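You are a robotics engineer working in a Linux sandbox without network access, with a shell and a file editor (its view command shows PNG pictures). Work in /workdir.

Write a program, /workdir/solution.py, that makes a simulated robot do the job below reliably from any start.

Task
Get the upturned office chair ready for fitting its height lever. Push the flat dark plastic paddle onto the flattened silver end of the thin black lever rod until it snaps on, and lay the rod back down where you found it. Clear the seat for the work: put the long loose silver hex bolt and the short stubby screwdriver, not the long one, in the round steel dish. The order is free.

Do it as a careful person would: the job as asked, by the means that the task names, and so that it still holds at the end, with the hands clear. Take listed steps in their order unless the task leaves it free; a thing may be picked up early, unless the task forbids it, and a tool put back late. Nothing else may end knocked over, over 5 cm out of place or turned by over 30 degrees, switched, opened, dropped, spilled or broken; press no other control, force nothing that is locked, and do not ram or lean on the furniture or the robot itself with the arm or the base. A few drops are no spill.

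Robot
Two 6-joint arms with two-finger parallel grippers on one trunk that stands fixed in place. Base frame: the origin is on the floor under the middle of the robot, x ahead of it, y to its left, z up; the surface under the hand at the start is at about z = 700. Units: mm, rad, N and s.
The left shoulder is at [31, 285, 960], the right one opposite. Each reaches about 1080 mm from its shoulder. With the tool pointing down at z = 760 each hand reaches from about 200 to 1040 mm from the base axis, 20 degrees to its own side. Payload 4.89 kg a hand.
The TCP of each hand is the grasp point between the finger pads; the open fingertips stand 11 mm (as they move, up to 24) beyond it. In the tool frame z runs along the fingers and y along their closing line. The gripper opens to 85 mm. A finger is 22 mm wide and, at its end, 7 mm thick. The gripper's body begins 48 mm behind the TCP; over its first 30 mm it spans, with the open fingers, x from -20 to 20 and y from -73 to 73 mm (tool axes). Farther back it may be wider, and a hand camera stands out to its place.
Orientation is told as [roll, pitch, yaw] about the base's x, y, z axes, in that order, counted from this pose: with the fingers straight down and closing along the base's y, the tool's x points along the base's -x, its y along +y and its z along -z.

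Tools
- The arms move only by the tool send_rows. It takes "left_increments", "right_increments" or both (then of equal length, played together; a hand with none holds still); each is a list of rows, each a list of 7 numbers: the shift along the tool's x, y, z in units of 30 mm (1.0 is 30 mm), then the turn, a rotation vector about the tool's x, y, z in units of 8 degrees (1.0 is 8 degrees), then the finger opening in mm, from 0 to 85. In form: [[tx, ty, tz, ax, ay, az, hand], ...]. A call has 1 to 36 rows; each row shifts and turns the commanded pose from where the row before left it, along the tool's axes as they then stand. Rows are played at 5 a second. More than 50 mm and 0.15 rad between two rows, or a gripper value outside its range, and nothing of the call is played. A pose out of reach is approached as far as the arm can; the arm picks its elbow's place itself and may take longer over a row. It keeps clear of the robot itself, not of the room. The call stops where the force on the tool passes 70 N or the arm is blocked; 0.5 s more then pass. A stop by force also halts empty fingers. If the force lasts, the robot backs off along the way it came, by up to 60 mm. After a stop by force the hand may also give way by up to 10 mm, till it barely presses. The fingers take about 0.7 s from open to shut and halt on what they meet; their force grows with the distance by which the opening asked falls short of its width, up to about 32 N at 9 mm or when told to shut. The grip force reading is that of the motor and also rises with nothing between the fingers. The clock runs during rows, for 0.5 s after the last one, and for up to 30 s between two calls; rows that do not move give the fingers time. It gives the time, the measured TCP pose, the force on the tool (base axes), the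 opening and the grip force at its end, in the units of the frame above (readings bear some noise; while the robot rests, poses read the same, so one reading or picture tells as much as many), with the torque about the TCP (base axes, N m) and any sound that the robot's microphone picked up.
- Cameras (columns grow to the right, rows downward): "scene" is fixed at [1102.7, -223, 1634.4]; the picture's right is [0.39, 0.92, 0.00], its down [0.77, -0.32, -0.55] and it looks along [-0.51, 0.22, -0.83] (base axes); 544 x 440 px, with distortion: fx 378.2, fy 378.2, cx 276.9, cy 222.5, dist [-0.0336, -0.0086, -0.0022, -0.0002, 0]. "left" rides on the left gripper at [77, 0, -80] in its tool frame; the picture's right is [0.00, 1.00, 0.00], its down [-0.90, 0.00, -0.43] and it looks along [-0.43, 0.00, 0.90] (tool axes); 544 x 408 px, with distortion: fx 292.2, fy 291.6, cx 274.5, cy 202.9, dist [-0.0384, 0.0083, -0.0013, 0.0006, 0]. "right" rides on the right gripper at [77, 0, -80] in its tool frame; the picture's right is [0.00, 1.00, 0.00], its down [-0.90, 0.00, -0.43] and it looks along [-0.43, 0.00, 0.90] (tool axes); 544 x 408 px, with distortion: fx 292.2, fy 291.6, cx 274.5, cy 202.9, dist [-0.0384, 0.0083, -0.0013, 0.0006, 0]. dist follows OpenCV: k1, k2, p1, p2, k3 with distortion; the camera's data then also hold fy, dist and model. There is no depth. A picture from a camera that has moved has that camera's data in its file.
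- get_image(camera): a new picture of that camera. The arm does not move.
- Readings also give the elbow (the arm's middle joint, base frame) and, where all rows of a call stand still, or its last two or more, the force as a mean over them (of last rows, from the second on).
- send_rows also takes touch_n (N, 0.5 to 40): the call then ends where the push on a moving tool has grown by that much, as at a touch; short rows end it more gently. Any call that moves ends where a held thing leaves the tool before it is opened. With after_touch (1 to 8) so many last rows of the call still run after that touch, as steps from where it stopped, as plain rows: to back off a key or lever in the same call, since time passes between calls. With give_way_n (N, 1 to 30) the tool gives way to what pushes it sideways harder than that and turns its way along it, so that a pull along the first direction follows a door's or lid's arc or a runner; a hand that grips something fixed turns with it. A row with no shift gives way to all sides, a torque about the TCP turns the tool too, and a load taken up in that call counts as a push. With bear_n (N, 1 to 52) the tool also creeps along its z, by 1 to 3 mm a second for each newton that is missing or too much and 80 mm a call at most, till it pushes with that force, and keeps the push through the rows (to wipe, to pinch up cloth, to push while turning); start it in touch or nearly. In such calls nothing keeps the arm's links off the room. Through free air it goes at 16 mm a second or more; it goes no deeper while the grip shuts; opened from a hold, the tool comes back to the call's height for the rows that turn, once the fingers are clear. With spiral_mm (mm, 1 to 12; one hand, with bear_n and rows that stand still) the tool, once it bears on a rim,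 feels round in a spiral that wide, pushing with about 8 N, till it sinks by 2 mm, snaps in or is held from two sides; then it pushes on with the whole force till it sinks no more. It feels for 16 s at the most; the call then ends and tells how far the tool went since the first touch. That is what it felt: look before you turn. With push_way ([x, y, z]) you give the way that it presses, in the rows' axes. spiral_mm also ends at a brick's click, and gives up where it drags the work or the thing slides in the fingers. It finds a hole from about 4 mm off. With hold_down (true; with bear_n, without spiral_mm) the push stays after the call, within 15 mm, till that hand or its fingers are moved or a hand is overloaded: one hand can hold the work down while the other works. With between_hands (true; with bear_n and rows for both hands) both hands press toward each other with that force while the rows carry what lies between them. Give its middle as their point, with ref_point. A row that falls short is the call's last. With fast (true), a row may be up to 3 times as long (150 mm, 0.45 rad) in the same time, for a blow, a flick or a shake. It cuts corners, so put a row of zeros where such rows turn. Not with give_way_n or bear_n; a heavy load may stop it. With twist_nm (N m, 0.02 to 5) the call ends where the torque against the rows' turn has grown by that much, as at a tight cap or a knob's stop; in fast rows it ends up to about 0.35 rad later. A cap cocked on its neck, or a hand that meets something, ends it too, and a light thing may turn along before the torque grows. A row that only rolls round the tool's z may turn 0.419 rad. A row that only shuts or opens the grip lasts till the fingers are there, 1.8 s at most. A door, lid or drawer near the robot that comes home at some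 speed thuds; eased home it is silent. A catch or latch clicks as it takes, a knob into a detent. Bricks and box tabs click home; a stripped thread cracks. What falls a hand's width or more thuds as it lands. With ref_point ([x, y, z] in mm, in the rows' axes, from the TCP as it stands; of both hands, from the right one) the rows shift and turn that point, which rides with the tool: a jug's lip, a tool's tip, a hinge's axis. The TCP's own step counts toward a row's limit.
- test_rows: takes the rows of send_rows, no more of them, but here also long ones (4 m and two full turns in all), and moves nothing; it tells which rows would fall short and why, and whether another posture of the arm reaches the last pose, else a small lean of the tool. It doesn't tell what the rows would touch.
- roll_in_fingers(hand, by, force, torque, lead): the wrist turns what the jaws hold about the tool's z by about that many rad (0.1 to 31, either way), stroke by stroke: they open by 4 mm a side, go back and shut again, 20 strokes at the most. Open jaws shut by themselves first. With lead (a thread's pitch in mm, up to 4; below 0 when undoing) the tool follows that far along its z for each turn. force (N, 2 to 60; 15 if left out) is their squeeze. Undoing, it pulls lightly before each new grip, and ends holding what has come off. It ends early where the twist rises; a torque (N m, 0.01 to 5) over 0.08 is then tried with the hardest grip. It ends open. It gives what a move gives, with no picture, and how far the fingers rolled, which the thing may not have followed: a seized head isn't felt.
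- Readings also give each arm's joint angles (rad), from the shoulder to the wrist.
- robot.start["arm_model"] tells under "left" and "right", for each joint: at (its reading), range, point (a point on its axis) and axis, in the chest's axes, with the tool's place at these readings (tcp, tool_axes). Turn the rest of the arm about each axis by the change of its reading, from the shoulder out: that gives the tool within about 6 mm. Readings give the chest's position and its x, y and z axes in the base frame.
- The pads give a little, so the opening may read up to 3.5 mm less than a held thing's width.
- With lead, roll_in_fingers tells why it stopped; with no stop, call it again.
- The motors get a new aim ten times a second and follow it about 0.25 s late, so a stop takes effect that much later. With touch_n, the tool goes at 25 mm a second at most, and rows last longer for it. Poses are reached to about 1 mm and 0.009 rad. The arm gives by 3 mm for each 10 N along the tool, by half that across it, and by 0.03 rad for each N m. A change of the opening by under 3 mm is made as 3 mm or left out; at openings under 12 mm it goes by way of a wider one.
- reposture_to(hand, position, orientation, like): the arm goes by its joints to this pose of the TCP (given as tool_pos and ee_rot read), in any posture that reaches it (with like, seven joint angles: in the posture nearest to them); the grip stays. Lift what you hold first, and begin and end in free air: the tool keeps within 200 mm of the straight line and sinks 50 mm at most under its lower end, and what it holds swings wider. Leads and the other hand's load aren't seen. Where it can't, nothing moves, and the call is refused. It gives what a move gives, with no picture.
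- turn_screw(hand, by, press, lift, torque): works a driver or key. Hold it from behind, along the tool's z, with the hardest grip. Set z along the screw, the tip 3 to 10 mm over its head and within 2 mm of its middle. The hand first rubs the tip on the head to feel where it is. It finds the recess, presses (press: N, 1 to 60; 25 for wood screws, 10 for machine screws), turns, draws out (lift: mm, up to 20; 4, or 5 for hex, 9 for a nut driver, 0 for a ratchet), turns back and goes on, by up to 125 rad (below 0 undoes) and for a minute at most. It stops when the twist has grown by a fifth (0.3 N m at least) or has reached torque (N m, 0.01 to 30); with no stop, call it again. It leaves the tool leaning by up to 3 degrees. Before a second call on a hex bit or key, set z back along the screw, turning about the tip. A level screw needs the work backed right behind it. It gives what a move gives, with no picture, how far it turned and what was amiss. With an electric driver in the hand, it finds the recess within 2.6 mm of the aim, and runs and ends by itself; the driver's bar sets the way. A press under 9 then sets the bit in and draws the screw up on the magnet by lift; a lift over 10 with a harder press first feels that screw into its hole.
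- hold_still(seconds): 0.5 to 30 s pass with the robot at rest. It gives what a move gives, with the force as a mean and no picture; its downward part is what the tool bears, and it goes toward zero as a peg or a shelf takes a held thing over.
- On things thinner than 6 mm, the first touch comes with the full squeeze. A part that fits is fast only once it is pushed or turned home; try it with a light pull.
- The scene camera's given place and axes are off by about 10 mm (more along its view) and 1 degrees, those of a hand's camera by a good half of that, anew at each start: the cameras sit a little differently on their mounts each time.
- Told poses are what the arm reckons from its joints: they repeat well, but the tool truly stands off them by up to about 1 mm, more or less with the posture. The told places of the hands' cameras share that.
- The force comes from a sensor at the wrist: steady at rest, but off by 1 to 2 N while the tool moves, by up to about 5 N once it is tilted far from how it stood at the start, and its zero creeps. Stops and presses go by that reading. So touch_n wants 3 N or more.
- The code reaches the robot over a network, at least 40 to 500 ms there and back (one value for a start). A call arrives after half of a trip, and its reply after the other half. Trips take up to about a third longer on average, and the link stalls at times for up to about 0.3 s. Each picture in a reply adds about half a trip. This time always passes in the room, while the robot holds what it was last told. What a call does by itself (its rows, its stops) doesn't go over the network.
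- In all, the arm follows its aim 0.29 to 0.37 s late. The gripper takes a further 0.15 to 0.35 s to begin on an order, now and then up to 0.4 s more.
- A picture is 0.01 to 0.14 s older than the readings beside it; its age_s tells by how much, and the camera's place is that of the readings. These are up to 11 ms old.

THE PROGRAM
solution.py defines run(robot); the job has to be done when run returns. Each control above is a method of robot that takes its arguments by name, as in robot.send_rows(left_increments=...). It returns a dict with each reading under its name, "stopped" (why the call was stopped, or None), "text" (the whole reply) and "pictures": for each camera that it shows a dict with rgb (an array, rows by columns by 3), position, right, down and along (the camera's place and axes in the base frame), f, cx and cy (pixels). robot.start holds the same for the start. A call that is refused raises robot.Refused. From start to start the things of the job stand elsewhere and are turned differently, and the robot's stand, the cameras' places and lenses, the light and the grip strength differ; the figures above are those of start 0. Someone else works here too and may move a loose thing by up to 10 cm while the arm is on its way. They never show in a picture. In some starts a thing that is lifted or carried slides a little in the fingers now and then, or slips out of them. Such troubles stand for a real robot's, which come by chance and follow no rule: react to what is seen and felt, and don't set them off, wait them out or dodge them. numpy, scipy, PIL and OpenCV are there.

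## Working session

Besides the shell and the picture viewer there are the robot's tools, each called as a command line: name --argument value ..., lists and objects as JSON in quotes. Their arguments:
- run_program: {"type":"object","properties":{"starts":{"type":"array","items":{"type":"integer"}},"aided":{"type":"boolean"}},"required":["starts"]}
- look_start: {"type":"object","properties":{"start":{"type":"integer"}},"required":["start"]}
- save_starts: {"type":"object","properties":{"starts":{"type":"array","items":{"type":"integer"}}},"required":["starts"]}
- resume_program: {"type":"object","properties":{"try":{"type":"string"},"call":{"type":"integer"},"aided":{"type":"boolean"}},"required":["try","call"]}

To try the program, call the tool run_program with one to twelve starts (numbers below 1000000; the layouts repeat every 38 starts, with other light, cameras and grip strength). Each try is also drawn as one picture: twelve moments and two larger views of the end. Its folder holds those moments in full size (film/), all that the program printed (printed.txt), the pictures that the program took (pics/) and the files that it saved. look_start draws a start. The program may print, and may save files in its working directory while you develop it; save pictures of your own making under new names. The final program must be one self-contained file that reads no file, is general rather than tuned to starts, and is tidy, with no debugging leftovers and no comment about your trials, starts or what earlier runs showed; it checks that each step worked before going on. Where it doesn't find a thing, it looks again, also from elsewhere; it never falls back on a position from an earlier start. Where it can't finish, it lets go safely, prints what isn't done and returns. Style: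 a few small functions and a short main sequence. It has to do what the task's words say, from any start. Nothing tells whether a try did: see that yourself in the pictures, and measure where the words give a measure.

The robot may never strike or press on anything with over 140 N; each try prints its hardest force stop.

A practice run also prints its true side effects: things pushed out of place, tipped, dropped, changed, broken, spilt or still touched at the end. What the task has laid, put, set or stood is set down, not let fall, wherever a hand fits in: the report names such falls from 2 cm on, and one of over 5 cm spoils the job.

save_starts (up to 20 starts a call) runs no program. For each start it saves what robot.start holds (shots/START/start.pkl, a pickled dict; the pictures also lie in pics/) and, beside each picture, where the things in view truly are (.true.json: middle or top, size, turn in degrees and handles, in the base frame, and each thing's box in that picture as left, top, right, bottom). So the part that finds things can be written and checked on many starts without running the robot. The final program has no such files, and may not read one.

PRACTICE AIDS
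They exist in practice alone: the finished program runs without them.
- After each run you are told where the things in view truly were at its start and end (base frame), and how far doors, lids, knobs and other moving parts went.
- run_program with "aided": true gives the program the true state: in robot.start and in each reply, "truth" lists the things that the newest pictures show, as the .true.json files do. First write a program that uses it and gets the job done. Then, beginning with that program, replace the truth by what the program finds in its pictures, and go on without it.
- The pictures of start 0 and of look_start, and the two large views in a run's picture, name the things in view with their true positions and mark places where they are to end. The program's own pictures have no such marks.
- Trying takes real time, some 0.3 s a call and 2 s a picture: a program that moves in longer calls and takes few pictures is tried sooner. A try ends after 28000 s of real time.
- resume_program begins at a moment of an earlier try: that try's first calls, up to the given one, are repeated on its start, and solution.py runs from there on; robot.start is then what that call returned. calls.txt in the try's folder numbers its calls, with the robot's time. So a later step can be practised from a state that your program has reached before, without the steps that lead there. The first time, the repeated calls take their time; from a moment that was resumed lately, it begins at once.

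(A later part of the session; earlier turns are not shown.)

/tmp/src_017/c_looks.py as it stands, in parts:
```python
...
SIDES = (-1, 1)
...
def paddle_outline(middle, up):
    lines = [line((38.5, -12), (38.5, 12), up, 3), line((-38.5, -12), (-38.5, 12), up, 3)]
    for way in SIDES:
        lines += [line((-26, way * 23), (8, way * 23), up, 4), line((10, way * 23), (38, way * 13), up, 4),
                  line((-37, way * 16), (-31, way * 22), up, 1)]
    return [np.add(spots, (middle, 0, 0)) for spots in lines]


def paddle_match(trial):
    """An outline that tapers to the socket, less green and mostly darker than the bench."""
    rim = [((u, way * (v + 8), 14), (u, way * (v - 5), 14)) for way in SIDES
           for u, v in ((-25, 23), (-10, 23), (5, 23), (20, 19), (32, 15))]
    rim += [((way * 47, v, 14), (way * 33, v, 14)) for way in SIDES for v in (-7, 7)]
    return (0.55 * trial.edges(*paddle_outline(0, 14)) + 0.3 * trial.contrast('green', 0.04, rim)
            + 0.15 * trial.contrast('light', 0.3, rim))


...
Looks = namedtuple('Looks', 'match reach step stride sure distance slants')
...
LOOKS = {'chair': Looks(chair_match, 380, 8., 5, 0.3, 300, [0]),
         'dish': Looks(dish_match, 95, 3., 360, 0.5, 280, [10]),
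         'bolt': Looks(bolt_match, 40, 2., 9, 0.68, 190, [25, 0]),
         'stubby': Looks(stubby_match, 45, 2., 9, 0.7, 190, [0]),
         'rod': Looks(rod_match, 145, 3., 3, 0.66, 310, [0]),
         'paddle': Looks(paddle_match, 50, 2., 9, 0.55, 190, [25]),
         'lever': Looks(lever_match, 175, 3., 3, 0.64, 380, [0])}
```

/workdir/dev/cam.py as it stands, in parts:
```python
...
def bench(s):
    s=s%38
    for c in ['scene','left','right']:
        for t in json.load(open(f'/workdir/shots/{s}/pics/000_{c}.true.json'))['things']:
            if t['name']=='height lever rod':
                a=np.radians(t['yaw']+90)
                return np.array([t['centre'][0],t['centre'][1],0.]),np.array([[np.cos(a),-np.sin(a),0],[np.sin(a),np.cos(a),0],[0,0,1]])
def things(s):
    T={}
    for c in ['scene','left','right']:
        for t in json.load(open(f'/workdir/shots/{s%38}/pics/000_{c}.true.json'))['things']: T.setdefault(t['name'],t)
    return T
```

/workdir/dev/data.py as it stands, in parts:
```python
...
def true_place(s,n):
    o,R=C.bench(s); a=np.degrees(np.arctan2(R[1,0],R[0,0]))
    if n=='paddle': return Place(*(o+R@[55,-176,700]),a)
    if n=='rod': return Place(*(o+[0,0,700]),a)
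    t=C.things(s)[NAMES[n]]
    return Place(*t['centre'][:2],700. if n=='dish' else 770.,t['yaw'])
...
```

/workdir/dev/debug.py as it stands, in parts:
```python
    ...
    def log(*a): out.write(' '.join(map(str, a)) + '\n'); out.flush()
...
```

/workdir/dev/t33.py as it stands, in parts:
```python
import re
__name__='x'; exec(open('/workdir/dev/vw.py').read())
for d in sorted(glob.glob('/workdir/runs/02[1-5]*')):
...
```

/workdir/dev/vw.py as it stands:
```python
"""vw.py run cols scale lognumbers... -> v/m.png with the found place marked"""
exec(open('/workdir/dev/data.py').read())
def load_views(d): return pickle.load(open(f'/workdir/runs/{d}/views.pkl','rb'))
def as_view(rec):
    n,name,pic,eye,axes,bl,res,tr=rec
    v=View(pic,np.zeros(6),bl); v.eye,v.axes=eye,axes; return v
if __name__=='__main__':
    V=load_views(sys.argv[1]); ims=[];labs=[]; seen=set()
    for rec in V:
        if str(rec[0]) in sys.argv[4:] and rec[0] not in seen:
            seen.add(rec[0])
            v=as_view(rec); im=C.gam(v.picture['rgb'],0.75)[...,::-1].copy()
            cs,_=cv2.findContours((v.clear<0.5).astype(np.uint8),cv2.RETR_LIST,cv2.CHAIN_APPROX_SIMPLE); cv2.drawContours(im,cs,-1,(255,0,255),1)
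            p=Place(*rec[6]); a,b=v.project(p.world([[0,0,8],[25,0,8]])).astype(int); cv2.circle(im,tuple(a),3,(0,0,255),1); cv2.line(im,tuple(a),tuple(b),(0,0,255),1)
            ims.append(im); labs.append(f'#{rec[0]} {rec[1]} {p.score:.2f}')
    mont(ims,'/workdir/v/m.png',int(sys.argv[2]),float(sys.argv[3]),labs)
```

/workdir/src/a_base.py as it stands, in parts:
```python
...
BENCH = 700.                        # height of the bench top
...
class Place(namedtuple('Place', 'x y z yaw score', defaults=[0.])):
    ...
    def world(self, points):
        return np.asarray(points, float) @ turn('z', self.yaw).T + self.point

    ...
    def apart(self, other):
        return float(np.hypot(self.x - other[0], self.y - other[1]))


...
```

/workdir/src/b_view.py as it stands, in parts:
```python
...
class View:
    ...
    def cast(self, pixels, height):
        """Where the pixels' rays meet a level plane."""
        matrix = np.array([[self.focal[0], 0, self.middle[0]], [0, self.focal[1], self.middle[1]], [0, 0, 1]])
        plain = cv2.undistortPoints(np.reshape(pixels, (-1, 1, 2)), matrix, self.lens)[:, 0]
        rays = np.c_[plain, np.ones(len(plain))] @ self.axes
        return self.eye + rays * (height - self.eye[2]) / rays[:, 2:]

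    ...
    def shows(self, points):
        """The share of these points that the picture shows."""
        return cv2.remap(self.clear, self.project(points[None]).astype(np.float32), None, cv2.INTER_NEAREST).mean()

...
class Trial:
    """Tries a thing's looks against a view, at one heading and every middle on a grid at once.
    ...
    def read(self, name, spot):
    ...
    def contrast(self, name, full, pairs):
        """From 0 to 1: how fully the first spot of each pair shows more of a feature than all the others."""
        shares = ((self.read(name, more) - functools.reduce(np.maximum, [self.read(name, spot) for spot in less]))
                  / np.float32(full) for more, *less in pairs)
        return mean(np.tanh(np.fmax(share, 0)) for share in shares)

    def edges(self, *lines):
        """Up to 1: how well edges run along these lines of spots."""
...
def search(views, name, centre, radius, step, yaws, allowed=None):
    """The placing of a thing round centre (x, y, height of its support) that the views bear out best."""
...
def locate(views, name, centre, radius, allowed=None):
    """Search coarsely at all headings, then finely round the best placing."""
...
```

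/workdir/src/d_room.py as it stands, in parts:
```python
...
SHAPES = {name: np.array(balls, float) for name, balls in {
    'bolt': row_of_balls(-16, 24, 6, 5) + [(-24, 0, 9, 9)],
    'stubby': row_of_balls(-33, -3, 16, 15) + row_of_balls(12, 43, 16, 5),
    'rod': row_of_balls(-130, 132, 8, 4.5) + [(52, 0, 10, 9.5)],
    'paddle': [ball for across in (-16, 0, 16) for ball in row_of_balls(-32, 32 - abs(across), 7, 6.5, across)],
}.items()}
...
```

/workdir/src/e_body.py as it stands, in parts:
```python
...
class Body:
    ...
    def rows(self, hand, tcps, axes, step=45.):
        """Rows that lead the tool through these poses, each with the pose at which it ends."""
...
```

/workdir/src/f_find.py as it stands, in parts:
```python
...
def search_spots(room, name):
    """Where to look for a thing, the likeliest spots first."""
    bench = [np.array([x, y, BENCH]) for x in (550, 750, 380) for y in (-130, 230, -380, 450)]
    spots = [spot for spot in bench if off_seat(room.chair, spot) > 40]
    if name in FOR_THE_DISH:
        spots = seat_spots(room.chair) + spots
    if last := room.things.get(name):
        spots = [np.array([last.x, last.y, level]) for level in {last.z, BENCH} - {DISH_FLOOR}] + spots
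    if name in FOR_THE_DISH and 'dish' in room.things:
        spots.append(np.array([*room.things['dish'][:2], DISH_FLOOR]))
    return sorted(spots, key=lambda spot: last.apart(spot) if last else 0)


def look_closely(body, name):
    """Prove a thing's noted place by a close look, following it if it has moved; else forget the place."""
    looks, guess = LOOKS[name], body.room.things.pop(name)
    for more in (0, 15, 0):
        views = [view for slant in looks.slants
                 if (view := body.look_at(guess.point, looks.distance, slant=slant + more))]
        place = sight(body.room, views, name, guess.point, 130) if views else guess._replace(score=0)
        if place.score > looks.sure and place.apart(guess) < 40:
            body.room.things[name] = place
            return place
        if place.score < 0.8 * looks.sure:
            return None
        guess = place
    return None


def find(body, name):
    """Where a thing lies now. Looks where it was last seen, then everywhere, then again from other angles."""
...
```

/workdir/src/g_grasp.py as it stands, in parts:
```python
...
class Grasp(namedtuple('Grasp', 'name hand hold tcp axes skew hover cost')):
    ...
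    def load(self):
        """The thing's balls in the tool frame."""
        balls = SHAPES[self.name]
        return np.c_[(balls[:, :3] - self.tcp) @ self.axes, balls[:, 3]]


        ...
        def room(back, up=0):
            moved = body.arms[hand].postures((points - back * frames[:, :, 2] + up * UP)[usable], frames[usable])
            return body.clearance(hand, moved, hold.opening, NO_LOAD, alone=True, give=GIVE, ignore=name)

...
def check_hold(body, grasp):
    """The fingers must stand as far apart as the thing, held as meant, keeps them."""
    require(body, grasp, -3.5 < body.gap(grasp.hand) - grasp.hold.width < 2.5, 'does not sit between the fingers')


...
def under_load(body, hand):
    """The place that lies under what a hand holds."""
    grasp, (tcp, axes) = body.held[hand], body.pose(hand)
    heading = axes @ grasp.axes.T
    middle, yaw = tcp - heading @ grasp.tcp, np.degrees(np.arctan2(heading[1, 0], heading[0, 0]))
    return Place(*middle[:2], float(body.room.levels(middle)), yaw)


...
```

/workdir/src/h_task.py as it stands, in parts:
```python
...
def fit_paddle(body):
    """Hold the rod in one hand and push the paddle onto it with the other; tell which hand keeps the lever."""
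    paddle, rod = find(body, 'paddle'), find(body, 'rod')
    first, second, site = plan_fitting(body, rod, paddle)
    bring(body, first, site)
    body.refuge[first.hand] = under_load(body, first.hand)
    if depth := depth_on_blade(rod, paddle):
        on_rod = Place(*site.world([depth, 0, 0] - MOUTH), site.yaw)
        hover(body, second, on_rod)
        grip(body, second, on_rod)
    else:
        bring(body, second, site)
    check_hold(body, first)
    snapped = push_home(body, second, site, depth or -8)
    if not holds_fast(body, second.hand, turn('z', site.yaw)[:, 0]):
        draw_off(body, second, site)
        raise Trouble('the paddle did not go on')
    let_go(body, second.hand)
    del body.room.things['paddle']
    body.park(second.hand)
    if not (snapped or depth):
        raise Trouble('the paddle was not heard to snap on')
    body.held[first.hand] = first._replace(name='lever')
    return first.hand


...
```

View /workdir/v/m.png

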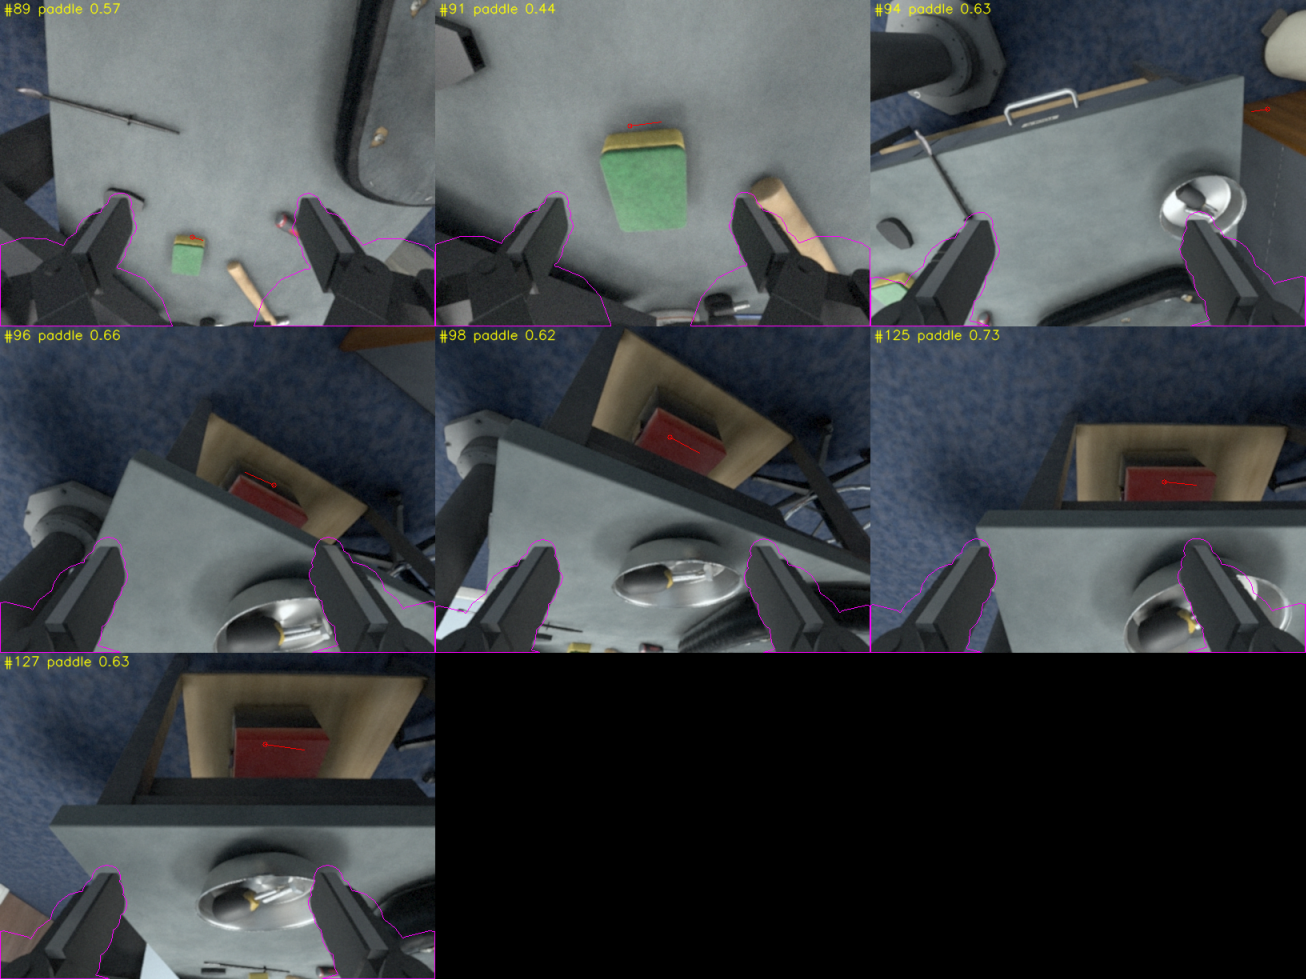

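```bash
cd /workdir; cat > dev/t34.py <<'E'
"""true and best false paddle scores, old and new"""
__name__='x'; exec(open('/workdir/dev/vw.py').read())
def parts(trial):
    rim = [((u, way * (v + 8), 14), (u, way * (v - 5), 14)) for way in SIDES
           for u, v in ((-25, 23), (-10, 23), (5, 23), (20, 19), (32, 15))]
    rim += [((way * 47, v, 14), (way * 33, v, 14)) for way in SIDES for v in (-7, 7)]
    return rim
def old(trial):
    rim=parts(trial); return 0.55 * trial.edges(*paddle_outline(0, 14)) + 0.3 * trial.contrast('green', 0.04, rim) + 0.15 * trial.contrast('light', 0.3, rim)
def new(trial):
    rim=parts(trial); return old(trial) - 0.6*trial.contrast('green',0.6,rim)
k=int(sys.argv[1])
for d in sorted(glob.glob('/workdir/runs/02[16]*'))[k::2]:
    run=d.split('/')[-1]; s=int(run.split('start')[1])%38; V=load_views(run); t=true_place(s,'paddle'); out=[]
    recs=[r for r in V if r[1]=='paddle'][:3]+[r for r in V if r[1]=='rod'][:1]
    if run.endswith('123'): recs=[r for r in V if r[1]=='paddle'][:9]
    for rec in recs:
        v=as_view(rec); c=v.cast(np.array([[274.,150.]]),BENCH)[0]; r=min(260,0.8*np.linalg.norm(v.eye-c)); res=[]
        for f in (old,new):
            LOOKS['paddle']=LOOKS['paddle']._replace(match=f)
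            sh=v.shows(t.world(SHAPES['paddle'][:,:3]))
            tr=search([v],'paddle',t.point,4,0.5,t.yaw+np.linspace(-3,3,3)).score if sh>0.95 else 0
            fa=locate([v],'paddle',c,r,lambda p:np.linalg.norm(p[...,:2]-t[:2],axis=-1)>60).score
            res.append(f'{tr*100:.0f}/{fa*100:.0f}')
        out.append('>'.join(res))
    print(run[-3:],*out,flush=True)
E
(python3 dev/t34.py 1 > /tmp/m1.txt 2>&1 &); timeout 550 python3 dev/t34.py 0; sleep 20; cat /tmp/m1.txt
```

```text
100 72/53>68/51 70/45>66/48 71/28>67/26 69/47>65/46
102 67/52>63/50 68/37>64/38 68/31>64/22 64/58>61/53
104 70/58>66/54 69/40>65/39 71/27>67/22 70/55>66/54
106 68/50>64/48 65/46>62/45 76/41>72/37 66/58>62/54
108 68/50>65/46 71/39>67/37 69/27>65/27 0/50>0/49
110 70/51>67/51 68/49>64/47 70/30>66/28 68/50>64/48
112 70/51>66/49 69/36>65/32 70/20>66/20 67/49>64/48
114 70/76>67/58 76/37>72/23 70/29>66/28 71/64>67/57
116 63/50>59/48 82/39>78/42 66/24>63/24 70/53>66/52
118 65/45>62/44 69/48>65/46 68/29>64/28 72/54>68/53
120 76/74>73/53 68/42>65/40 71/30>67/26 0/64>0/57
122 68/49>65/46 70/24>66/23 70/30>66/25 73/59>70/57
101 66/55>62/52 66/42>62/41 65/27>61/25 68/59>64/56
103 77/48>73/45 70/21>66/21 69/32>65/29 76/51>73/50
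105 66/52>63/54 65/46>61/46 78/42>74/40 67/51>63/47
107 72/48>68/47 72/38>68/43 72/23>67/23 68/55>64/53
109 69/52>65/50 71/39>68/37 68/29>64/27 70/45>67/43
111 71/49>67/46 71/37>67/36 72/28>68/31 71/48>67/49
113 69/48>66/46 80/48>76/45 72/30>68/27 0/51>0/49
115 72/55>68/51 69/41>65/36 64/30>60/24 0/60>0/59
117 70/46>67/45 71/41>67/40 66/29>63/29 72/47>69/47
119 74/50>70/49 72/48>68/46 69/30>65/26 71/50>67/49
121 68/46>65/45 68/44>64/42 70/27>66/25 69/51>65/49
123 0/60>0/58 0/44>0/38 77/62>74/53 0/66>0/50 0/61>0/49 0/60>0/50 0/73>0/58 46/63>45/59 0/64>0/43
```

```bash
cd /workdir; cat > dev/t35.py <<'E'
"""feature table for true and false paddle candidates"""
__name__='x'; exec(open('/workdir/dev/vw.py').read())
rim = [((u, way * (v + 8), 14), (u, way * (v - 5), 14)) for way in SIDES for u, v in ((-25, 23), (-10, 23), (5, 23), (20, 19), (32, 15))]
rim += [((way * 47, v, 14), (way * 33, v, 14)) for way in SIDES for v in (-7, 7)]
out_=[a for a,b in rim]; ring=[(1.3*u,1.35*v,14) for u,v,_ in out_]
opp=[(a,(-a[0],-a[1],14)) for a in ring]; opp+= [(b,a) for a,b in opp]
back=[(b,a) for a,b in rim]
ins=[(b,(-b[0],-b[1]*0.7,14)) for a,b in rim]; ins+=[(b,a) for a,b in ins]
F={'edge':lambda t:t.edges(*paddle_outline(0,14)),'gr':lambda t:t.contrast('green',0.04,rim),'li':lambda t:t.contrast('light',0.3,rim),
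   'GR':lambda t:t.contrast('green',0.6,rim),'YE':lambda t:t.contrast('yellow',0.5,rim+back),
   'oL':lambda t:t.contrast('light',0.7,opp),'oY':lambda t:t.contrast('yellow',0.3,opp),'oG':lambda t:t.contrast('green',0.15,opp),
   'iL':lambda t:t.contrast('light',0.7,ins),'det':lambda t:t.contrast('detail',1,[((u*0.85,v*0.77,14),r) for (u,v,_),r in zip(out_,ring)])}
def feats(v,p):
    t=Trial(v,p.point,0.1,75,1.); t.yaw=p.yaw; return [float(f(t)[0,0]) for f in F.values()]
k=int(sys.argv[1]); rows=[]
for d in sorted(glob.glob('/workdir/runs/02[16]*'))[k::2]:
    run=d.split('/')[-1]; s=int(run.split('start')[1])%38; V=load_views(run); t=true_place(s,'paddle')
    recs=[r for r in V if r[1]=='paddle'][:3]+[r for r in V if r[1]=='rod'][:1]+[r for r in V if r[1]=='dish'][:2]
    if run.endswith('123'): recs=[r for r in V if r[1]=='paddle'][:14]
    for rec in recs:
        v=as_view(rec); c=v.cast(np.array([[274.,150.]]),BENCH)[0]; r=min(260,0.8*np.linalg.norm(v.eye-c))
        if v.shows(t.world(SHAPES['paddle'][:,:3]))>0.95:
            p=search([v],'paddle',t.point,4,0.5,t.yaw+np.linspace(-3,3,3))
            if p.score>0.5: rows.append((1,run,rec[0],np.linalg.norm(v.eye-p.point),p.score,*feats(v,p)))
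        p=locate([v],'paddle',c,r,lambda p:np.linalg.norm(p[...,:2]-t[:2],axis=-1)>60)
        if p.score>0.45: rows.append((0,run,rec[0],np.linalg.norm(v.eye-p.point),p.score,*feats(v,p)))
pickle.dump((list(F),rows),open(f'/tmp/pf{k}.pkl','wb'))
E
(python3 dev/t35.py 1 > /tmp/m1.txt 2>&1 &); timeout 550 python3 dev/t35.py 0; sleep 15; cat /tmp/m1.txt; python3 - <<'E'
import pickle,numpy as np
np.set_printoptions(precision=2,suppress=True,linewidth=200)
N,r0=pickle.load(open('/tmp/pf0.pkl','rb')); rows=r0+pickle.load(open('/tmp/pf1.pkl','rb'))[1]
y=np.array([r[0] for r in rows]); X=np.array([r[4:] for r in rows]); print(['score']+N,y.sum(),len(y)-y.sum())
for c in (1,0): print(np.percentile(X[y==c],[0,10,50,90,100],axis=0))
E
```

```text
['score', 'edge', 'gr', 'li', 'GR', 'YE', 'oL', 'oY', 'oG', 'iL', 'det'] 114 110
[[0.56 0.66 0.46 0.   0.04 0.01 0.01 0.   0.   0.02 0.31]
 [0.66 0.79 0.69 0.02 0.06 0.02 0.03 0.01 0.01 0.03 0.54]
 [0.7  0.86 0.72 0.08 0.06 0.03 0.05 0.01 0.01 0.08 0.65]
 [0.73 0.91 0.75 0.27 0.07 0.03 0.12 0.02 0.02 0.13 0.81]
 [0.82 0.97 0.77 0.85 0.07 0.04 0.2  0.03 0.02 0.24 0.89]]
[[0.45 0.39 0.07 0.2  0.01 0.01 0.01 0.   0.   0.04 0.11]
 [0.48 0.52 0.18 0.39 0.01 0.04 0.06 0.02 0.02 0.08 0.27]
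 [0.52 0.6  0.35 0.56 0.03 0.14 0.28 0.17 0.07 0.2  0.45]
 [0.64 0.71 0.71 0.74 0.22 0.22 0.39 0.38 0.26 0.35 0.62]
 [0.76 0.82 0.91 0.88 0.45 0.35 0.44 0.47 0.36 0.41 0.77]]
```

```bash
cd /workdir; python3 - <<'E'
import pickle,numpy as np
np.set_printoptions(precision=2,suppress=True,linewidth=200)
N,r0=pickle.load(open('/tmp/pf0.pkl','rb')); rows=r0+pickle.load(open('/tmp/pf1.pkl','rb'))[1]
y=np.array([r[0] for r in rows]); X=np.array([r[5:] for r in rows]); D=np.array([r[3] for r in rows])
def ev(**w):
    s=X@np.array([w.get(n,0) for n in N]); print(w,'true',np.percentile(s[y==1],[0,3,50]),'close',s[(y==1)&(D<250)].min().round(2),'false',np.percentile(s[y==0],[50,90,97,100]))
ev(edge=.55,gr=.3,li=.15,GR=-.6)
ev(edge=.65,gr=.35)
ev(edge=.65,gr=.35,GR=-.6)
ev(edge=.65,gr=.35,YE=-1)
ev(edge=.65,gr=.35,oY=-1)
ev(edge=.65,gr=.35,YE=-1,GR=-.5)
ev(edge=.65,gr=.35,oY=-.5,oG=-.5)
ev(edge=.65,gr=.35,oY=-.7,GR=-.5)
ev(edge=.55,gr=.3,det=.15,oY=-.7,GR=-.5)
ev(edge=.6,gr=.3,li=.1,YE=-1,GR=-.5)
E
```

```text
{'edge': 0.55, 'gr': 0.3, 'li': 0.15, 'GR': -0.6} true [0.53 0.6  0.67] close 0.64 false [0.49 0.57 0.61 0.66]
{'edge': 0.65, 'gr': 0.35} true [0.6  0.73 0.81] close 0.77 false [0.51 0.66 0.73 0.79]
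{'edge': 0.65, 'gr': 0.35, 'GR': -0.6} true [0.57 0.69 0.78] close 0.74 false [0.48 0.57 0.62 0.71]
{'edge': 0.65, 'gr': 0.35, 'YE': -1} true [0.58 0.71 0.78] close 0.75 false [0.36 0.52 0.62 0.67]
{'edge': 0.65, 'gr': 0.35, 'oY': -1} true [0.59 0.72 0.8 ] close 0.75 false [0.31 0.55 0.65 0.78]
{'edge': 0.65, 'gr': 0.35, 'YE': -1, 'GR': -0.5} true [0.56 0.67 0.75] close 0.72 false [0.34 0.46 0.54 0.64]
{'edge': 0.65, 'gr': 0.35, 'oY': -0.5, 'oG': -0.5} true [0.59 0.72 0.8 ] close 0.76 false [0.35 0.56 0.66 0.77]
{'edge': 0.65, 'gr': 0.35, 'oY': -0.7, 'GR': -0.5} true [0.58 0.69 0.77] close 0.73 false [0.34 0.52 0.61 0.68]
{'edge': 0.55, 'gr': 0.3, 'det': 0.15, 'oY': -0.7, 'GR': -0.5} true [0.54 0.66 0.74] close 0.69 false [0.33 0.52 0.56 0.66]
{'edge': 0.6, 'gr': 0.3, 'li': 0.1, 'YE': -1, 'GR': -0.5} true [0.53 0.62 0.69] close 0.66 false [0.35 0.46 0.54 0.61]
```

```bash
cd /workdir; python3 - <<'E'
def sub(p,a,b):
    s=open(p).read(); assert a in s,(p,a); open(p,'w').write(s.replace(a,b))
sub('src/c_looks.py','''    """An outline that tapers to the socket, less green and mostly darker than the bench."""''','''    """An outline that tapers to the socket, a little less green than the bench, with no strong colour on either side."""''')
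sub('src/c_looks.py','''    return (0.55 * trial.edges(*paddle_outline(0, 14)) + 0.3 * trial.contrast('green', 0.04, rim)
            + 0.15 * trial.contrast('light', 0.3, rim))
''','''    colour = 0.5 * trial.contrast('green', 0.6, rim) + trial.contrast('yellow', 0.5, rim + [pair[::-1] for pair in rim])
    return 0.65 * trial.edges(*paddle_outline(0, 14)) + 0.35 * trial.contrast('green', 0.04, rim) - colour
''')
sub('src/c_looks.py','''    """An outline that tapers to the socket, a little less green than the bench, with no strong colour on either side."""''','''    """An outline that tapers to the socket, a little less green than the bench, and of no strong colour."""''')
sub('src/c_looks.py',"Looks(paddle_match, 50, 2., 9, 0.55, 190, [25])","Looks(paddle_match, 50, 2., 9, 0.58, 190, [25])")
sub('src/f_find.py','''    return sorted(spots, key=lambda spot: last.apart(spot) if last else 0)''','''    near = last or (name == 'paddle' and room.things.get('rod'))
    return sorted(spots, key=lambda spot: near.apart(spot) if near else 0)''')
sub('src/f_find.py','''    """Prove a thing's noted place by a close look, following it if it has moved; else forget the place."""
    looks, guess = LOOKS[name], body.room.things.pop(name)
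    for more in (0, 15, 0):''','''    """Look closely at a thing's noted place until two looks in a row agree on where it is; else forget the place."""
    looks, guess = LOOKS[name], body.room.things.pop(name)
    for more in (0, 15, 0, 15):''')
sub('src/f_find.py',"place.apart(guess) < 40:","place.apart(guess) < 8:")
sub('src/h_task.py',"paddle, rod = find(body, 'paddle'), find(body, 'rod')","rod, paddle = find(body, 'rod'), find(body, 'paddle')")
sub('src/h_task.py','''    body.refuge[first.hand] = under_load(body, first.hand)
    if depth''','''    if depth''')
sub('src/h_task.py','''    check_hold(body, first)
''','''    check_hold(body, first)
    body.refuge[first.hand] = under_load(body, first.hand)
''')
E
dev/build.sh dbg
cat > dev/t36.py <<'E'
"""distance between consecutive sightings that were accepted"""
import re,glob,numpy as np,collections
D=collections.defaultdict(list)
for f in sorted(glob.glob('/workdir/runs/02[16]*/log.txt')):
    if '123' in f: continue
    last={}
    for l in open(f):
        m=re.search(r'sight (\w+) r(\d+) \(([-\d.]+),([-\d.]+),(\d+) y([-\d.]+) s([-\d.]+)',l)
        if m:
            n,r=m.group(1),int(m.group(2)); p=np.array([float(m.group(3)),float(m.group(4))]); s=float(m.group(7))
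            if s>0.55:
                if r==130 and n in last and np.linalg.norm(p-last[n])<40: D[n].append(np.linalg.norm(p-last[n]))
                last[n]=p
for n,v in D.items(): print(n,len(v),np.percentile(v,[50,90,97,100]).round(1))
E
python3 dev/t36.py
```

```text
1498 solution.py
dish 131 [2.1 4.  4.8 5.6]
bolt 86 [ 0.6  3.9  8.9 39.3]
stubby 47 [ 2.   5.8  8.5 14.6]
paddle 28 [1.1 2.4 3.3 3.8]
rod 25 [0.9 1.5 2.4 4.4]
lever 24 [ 0.3  1.6  7.7 16.7]
```

```bash
cd /workdir; sed -n '/^def fit_paddle/,/^def take_home/p' src/h_task.py
```

```text
def fit_paddle(body):
    """Hold the rod in one hand and push the paddle onto it with the other; tell which hand keeps the lever."""
    rod, paddle = find(body, 'rod'), find(body, 'paddle')
    first, second, site = plan_fitting(body, rod, paddle)
    bring(body, first, site)
    if depth := depth_on_blade(rod, paddle):
        on_rod = Place(*site.world([depth, 0, 0] - MOUTH), site.yaw)
        hover(body, second, on_rod)
        grip(body, second, on_rod)
    else:
        bring(body, second, site)
    check_hold(body, first)
    body.refuge[first.hand] = under_load(body, first.hand)
    snapped = push_home(body, second, site, depth or -8)
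    if not holds_fast(body, second.hand, turn('z', site.yaw)[:, 0]):
        draw_off(body, second, site)
        raise Trouble('the paddle did not go on')
    let_go(body, second.hand)
    del body.room.things['paddle']
    body.park(second.hand)
    if not (snapped or depth):
        raise Trouble('the paddle was not heard to snap on')
    body.held[first.hand] = first._replace(name='lever')
    return first.hand


def take_home(body, lever, home):
```

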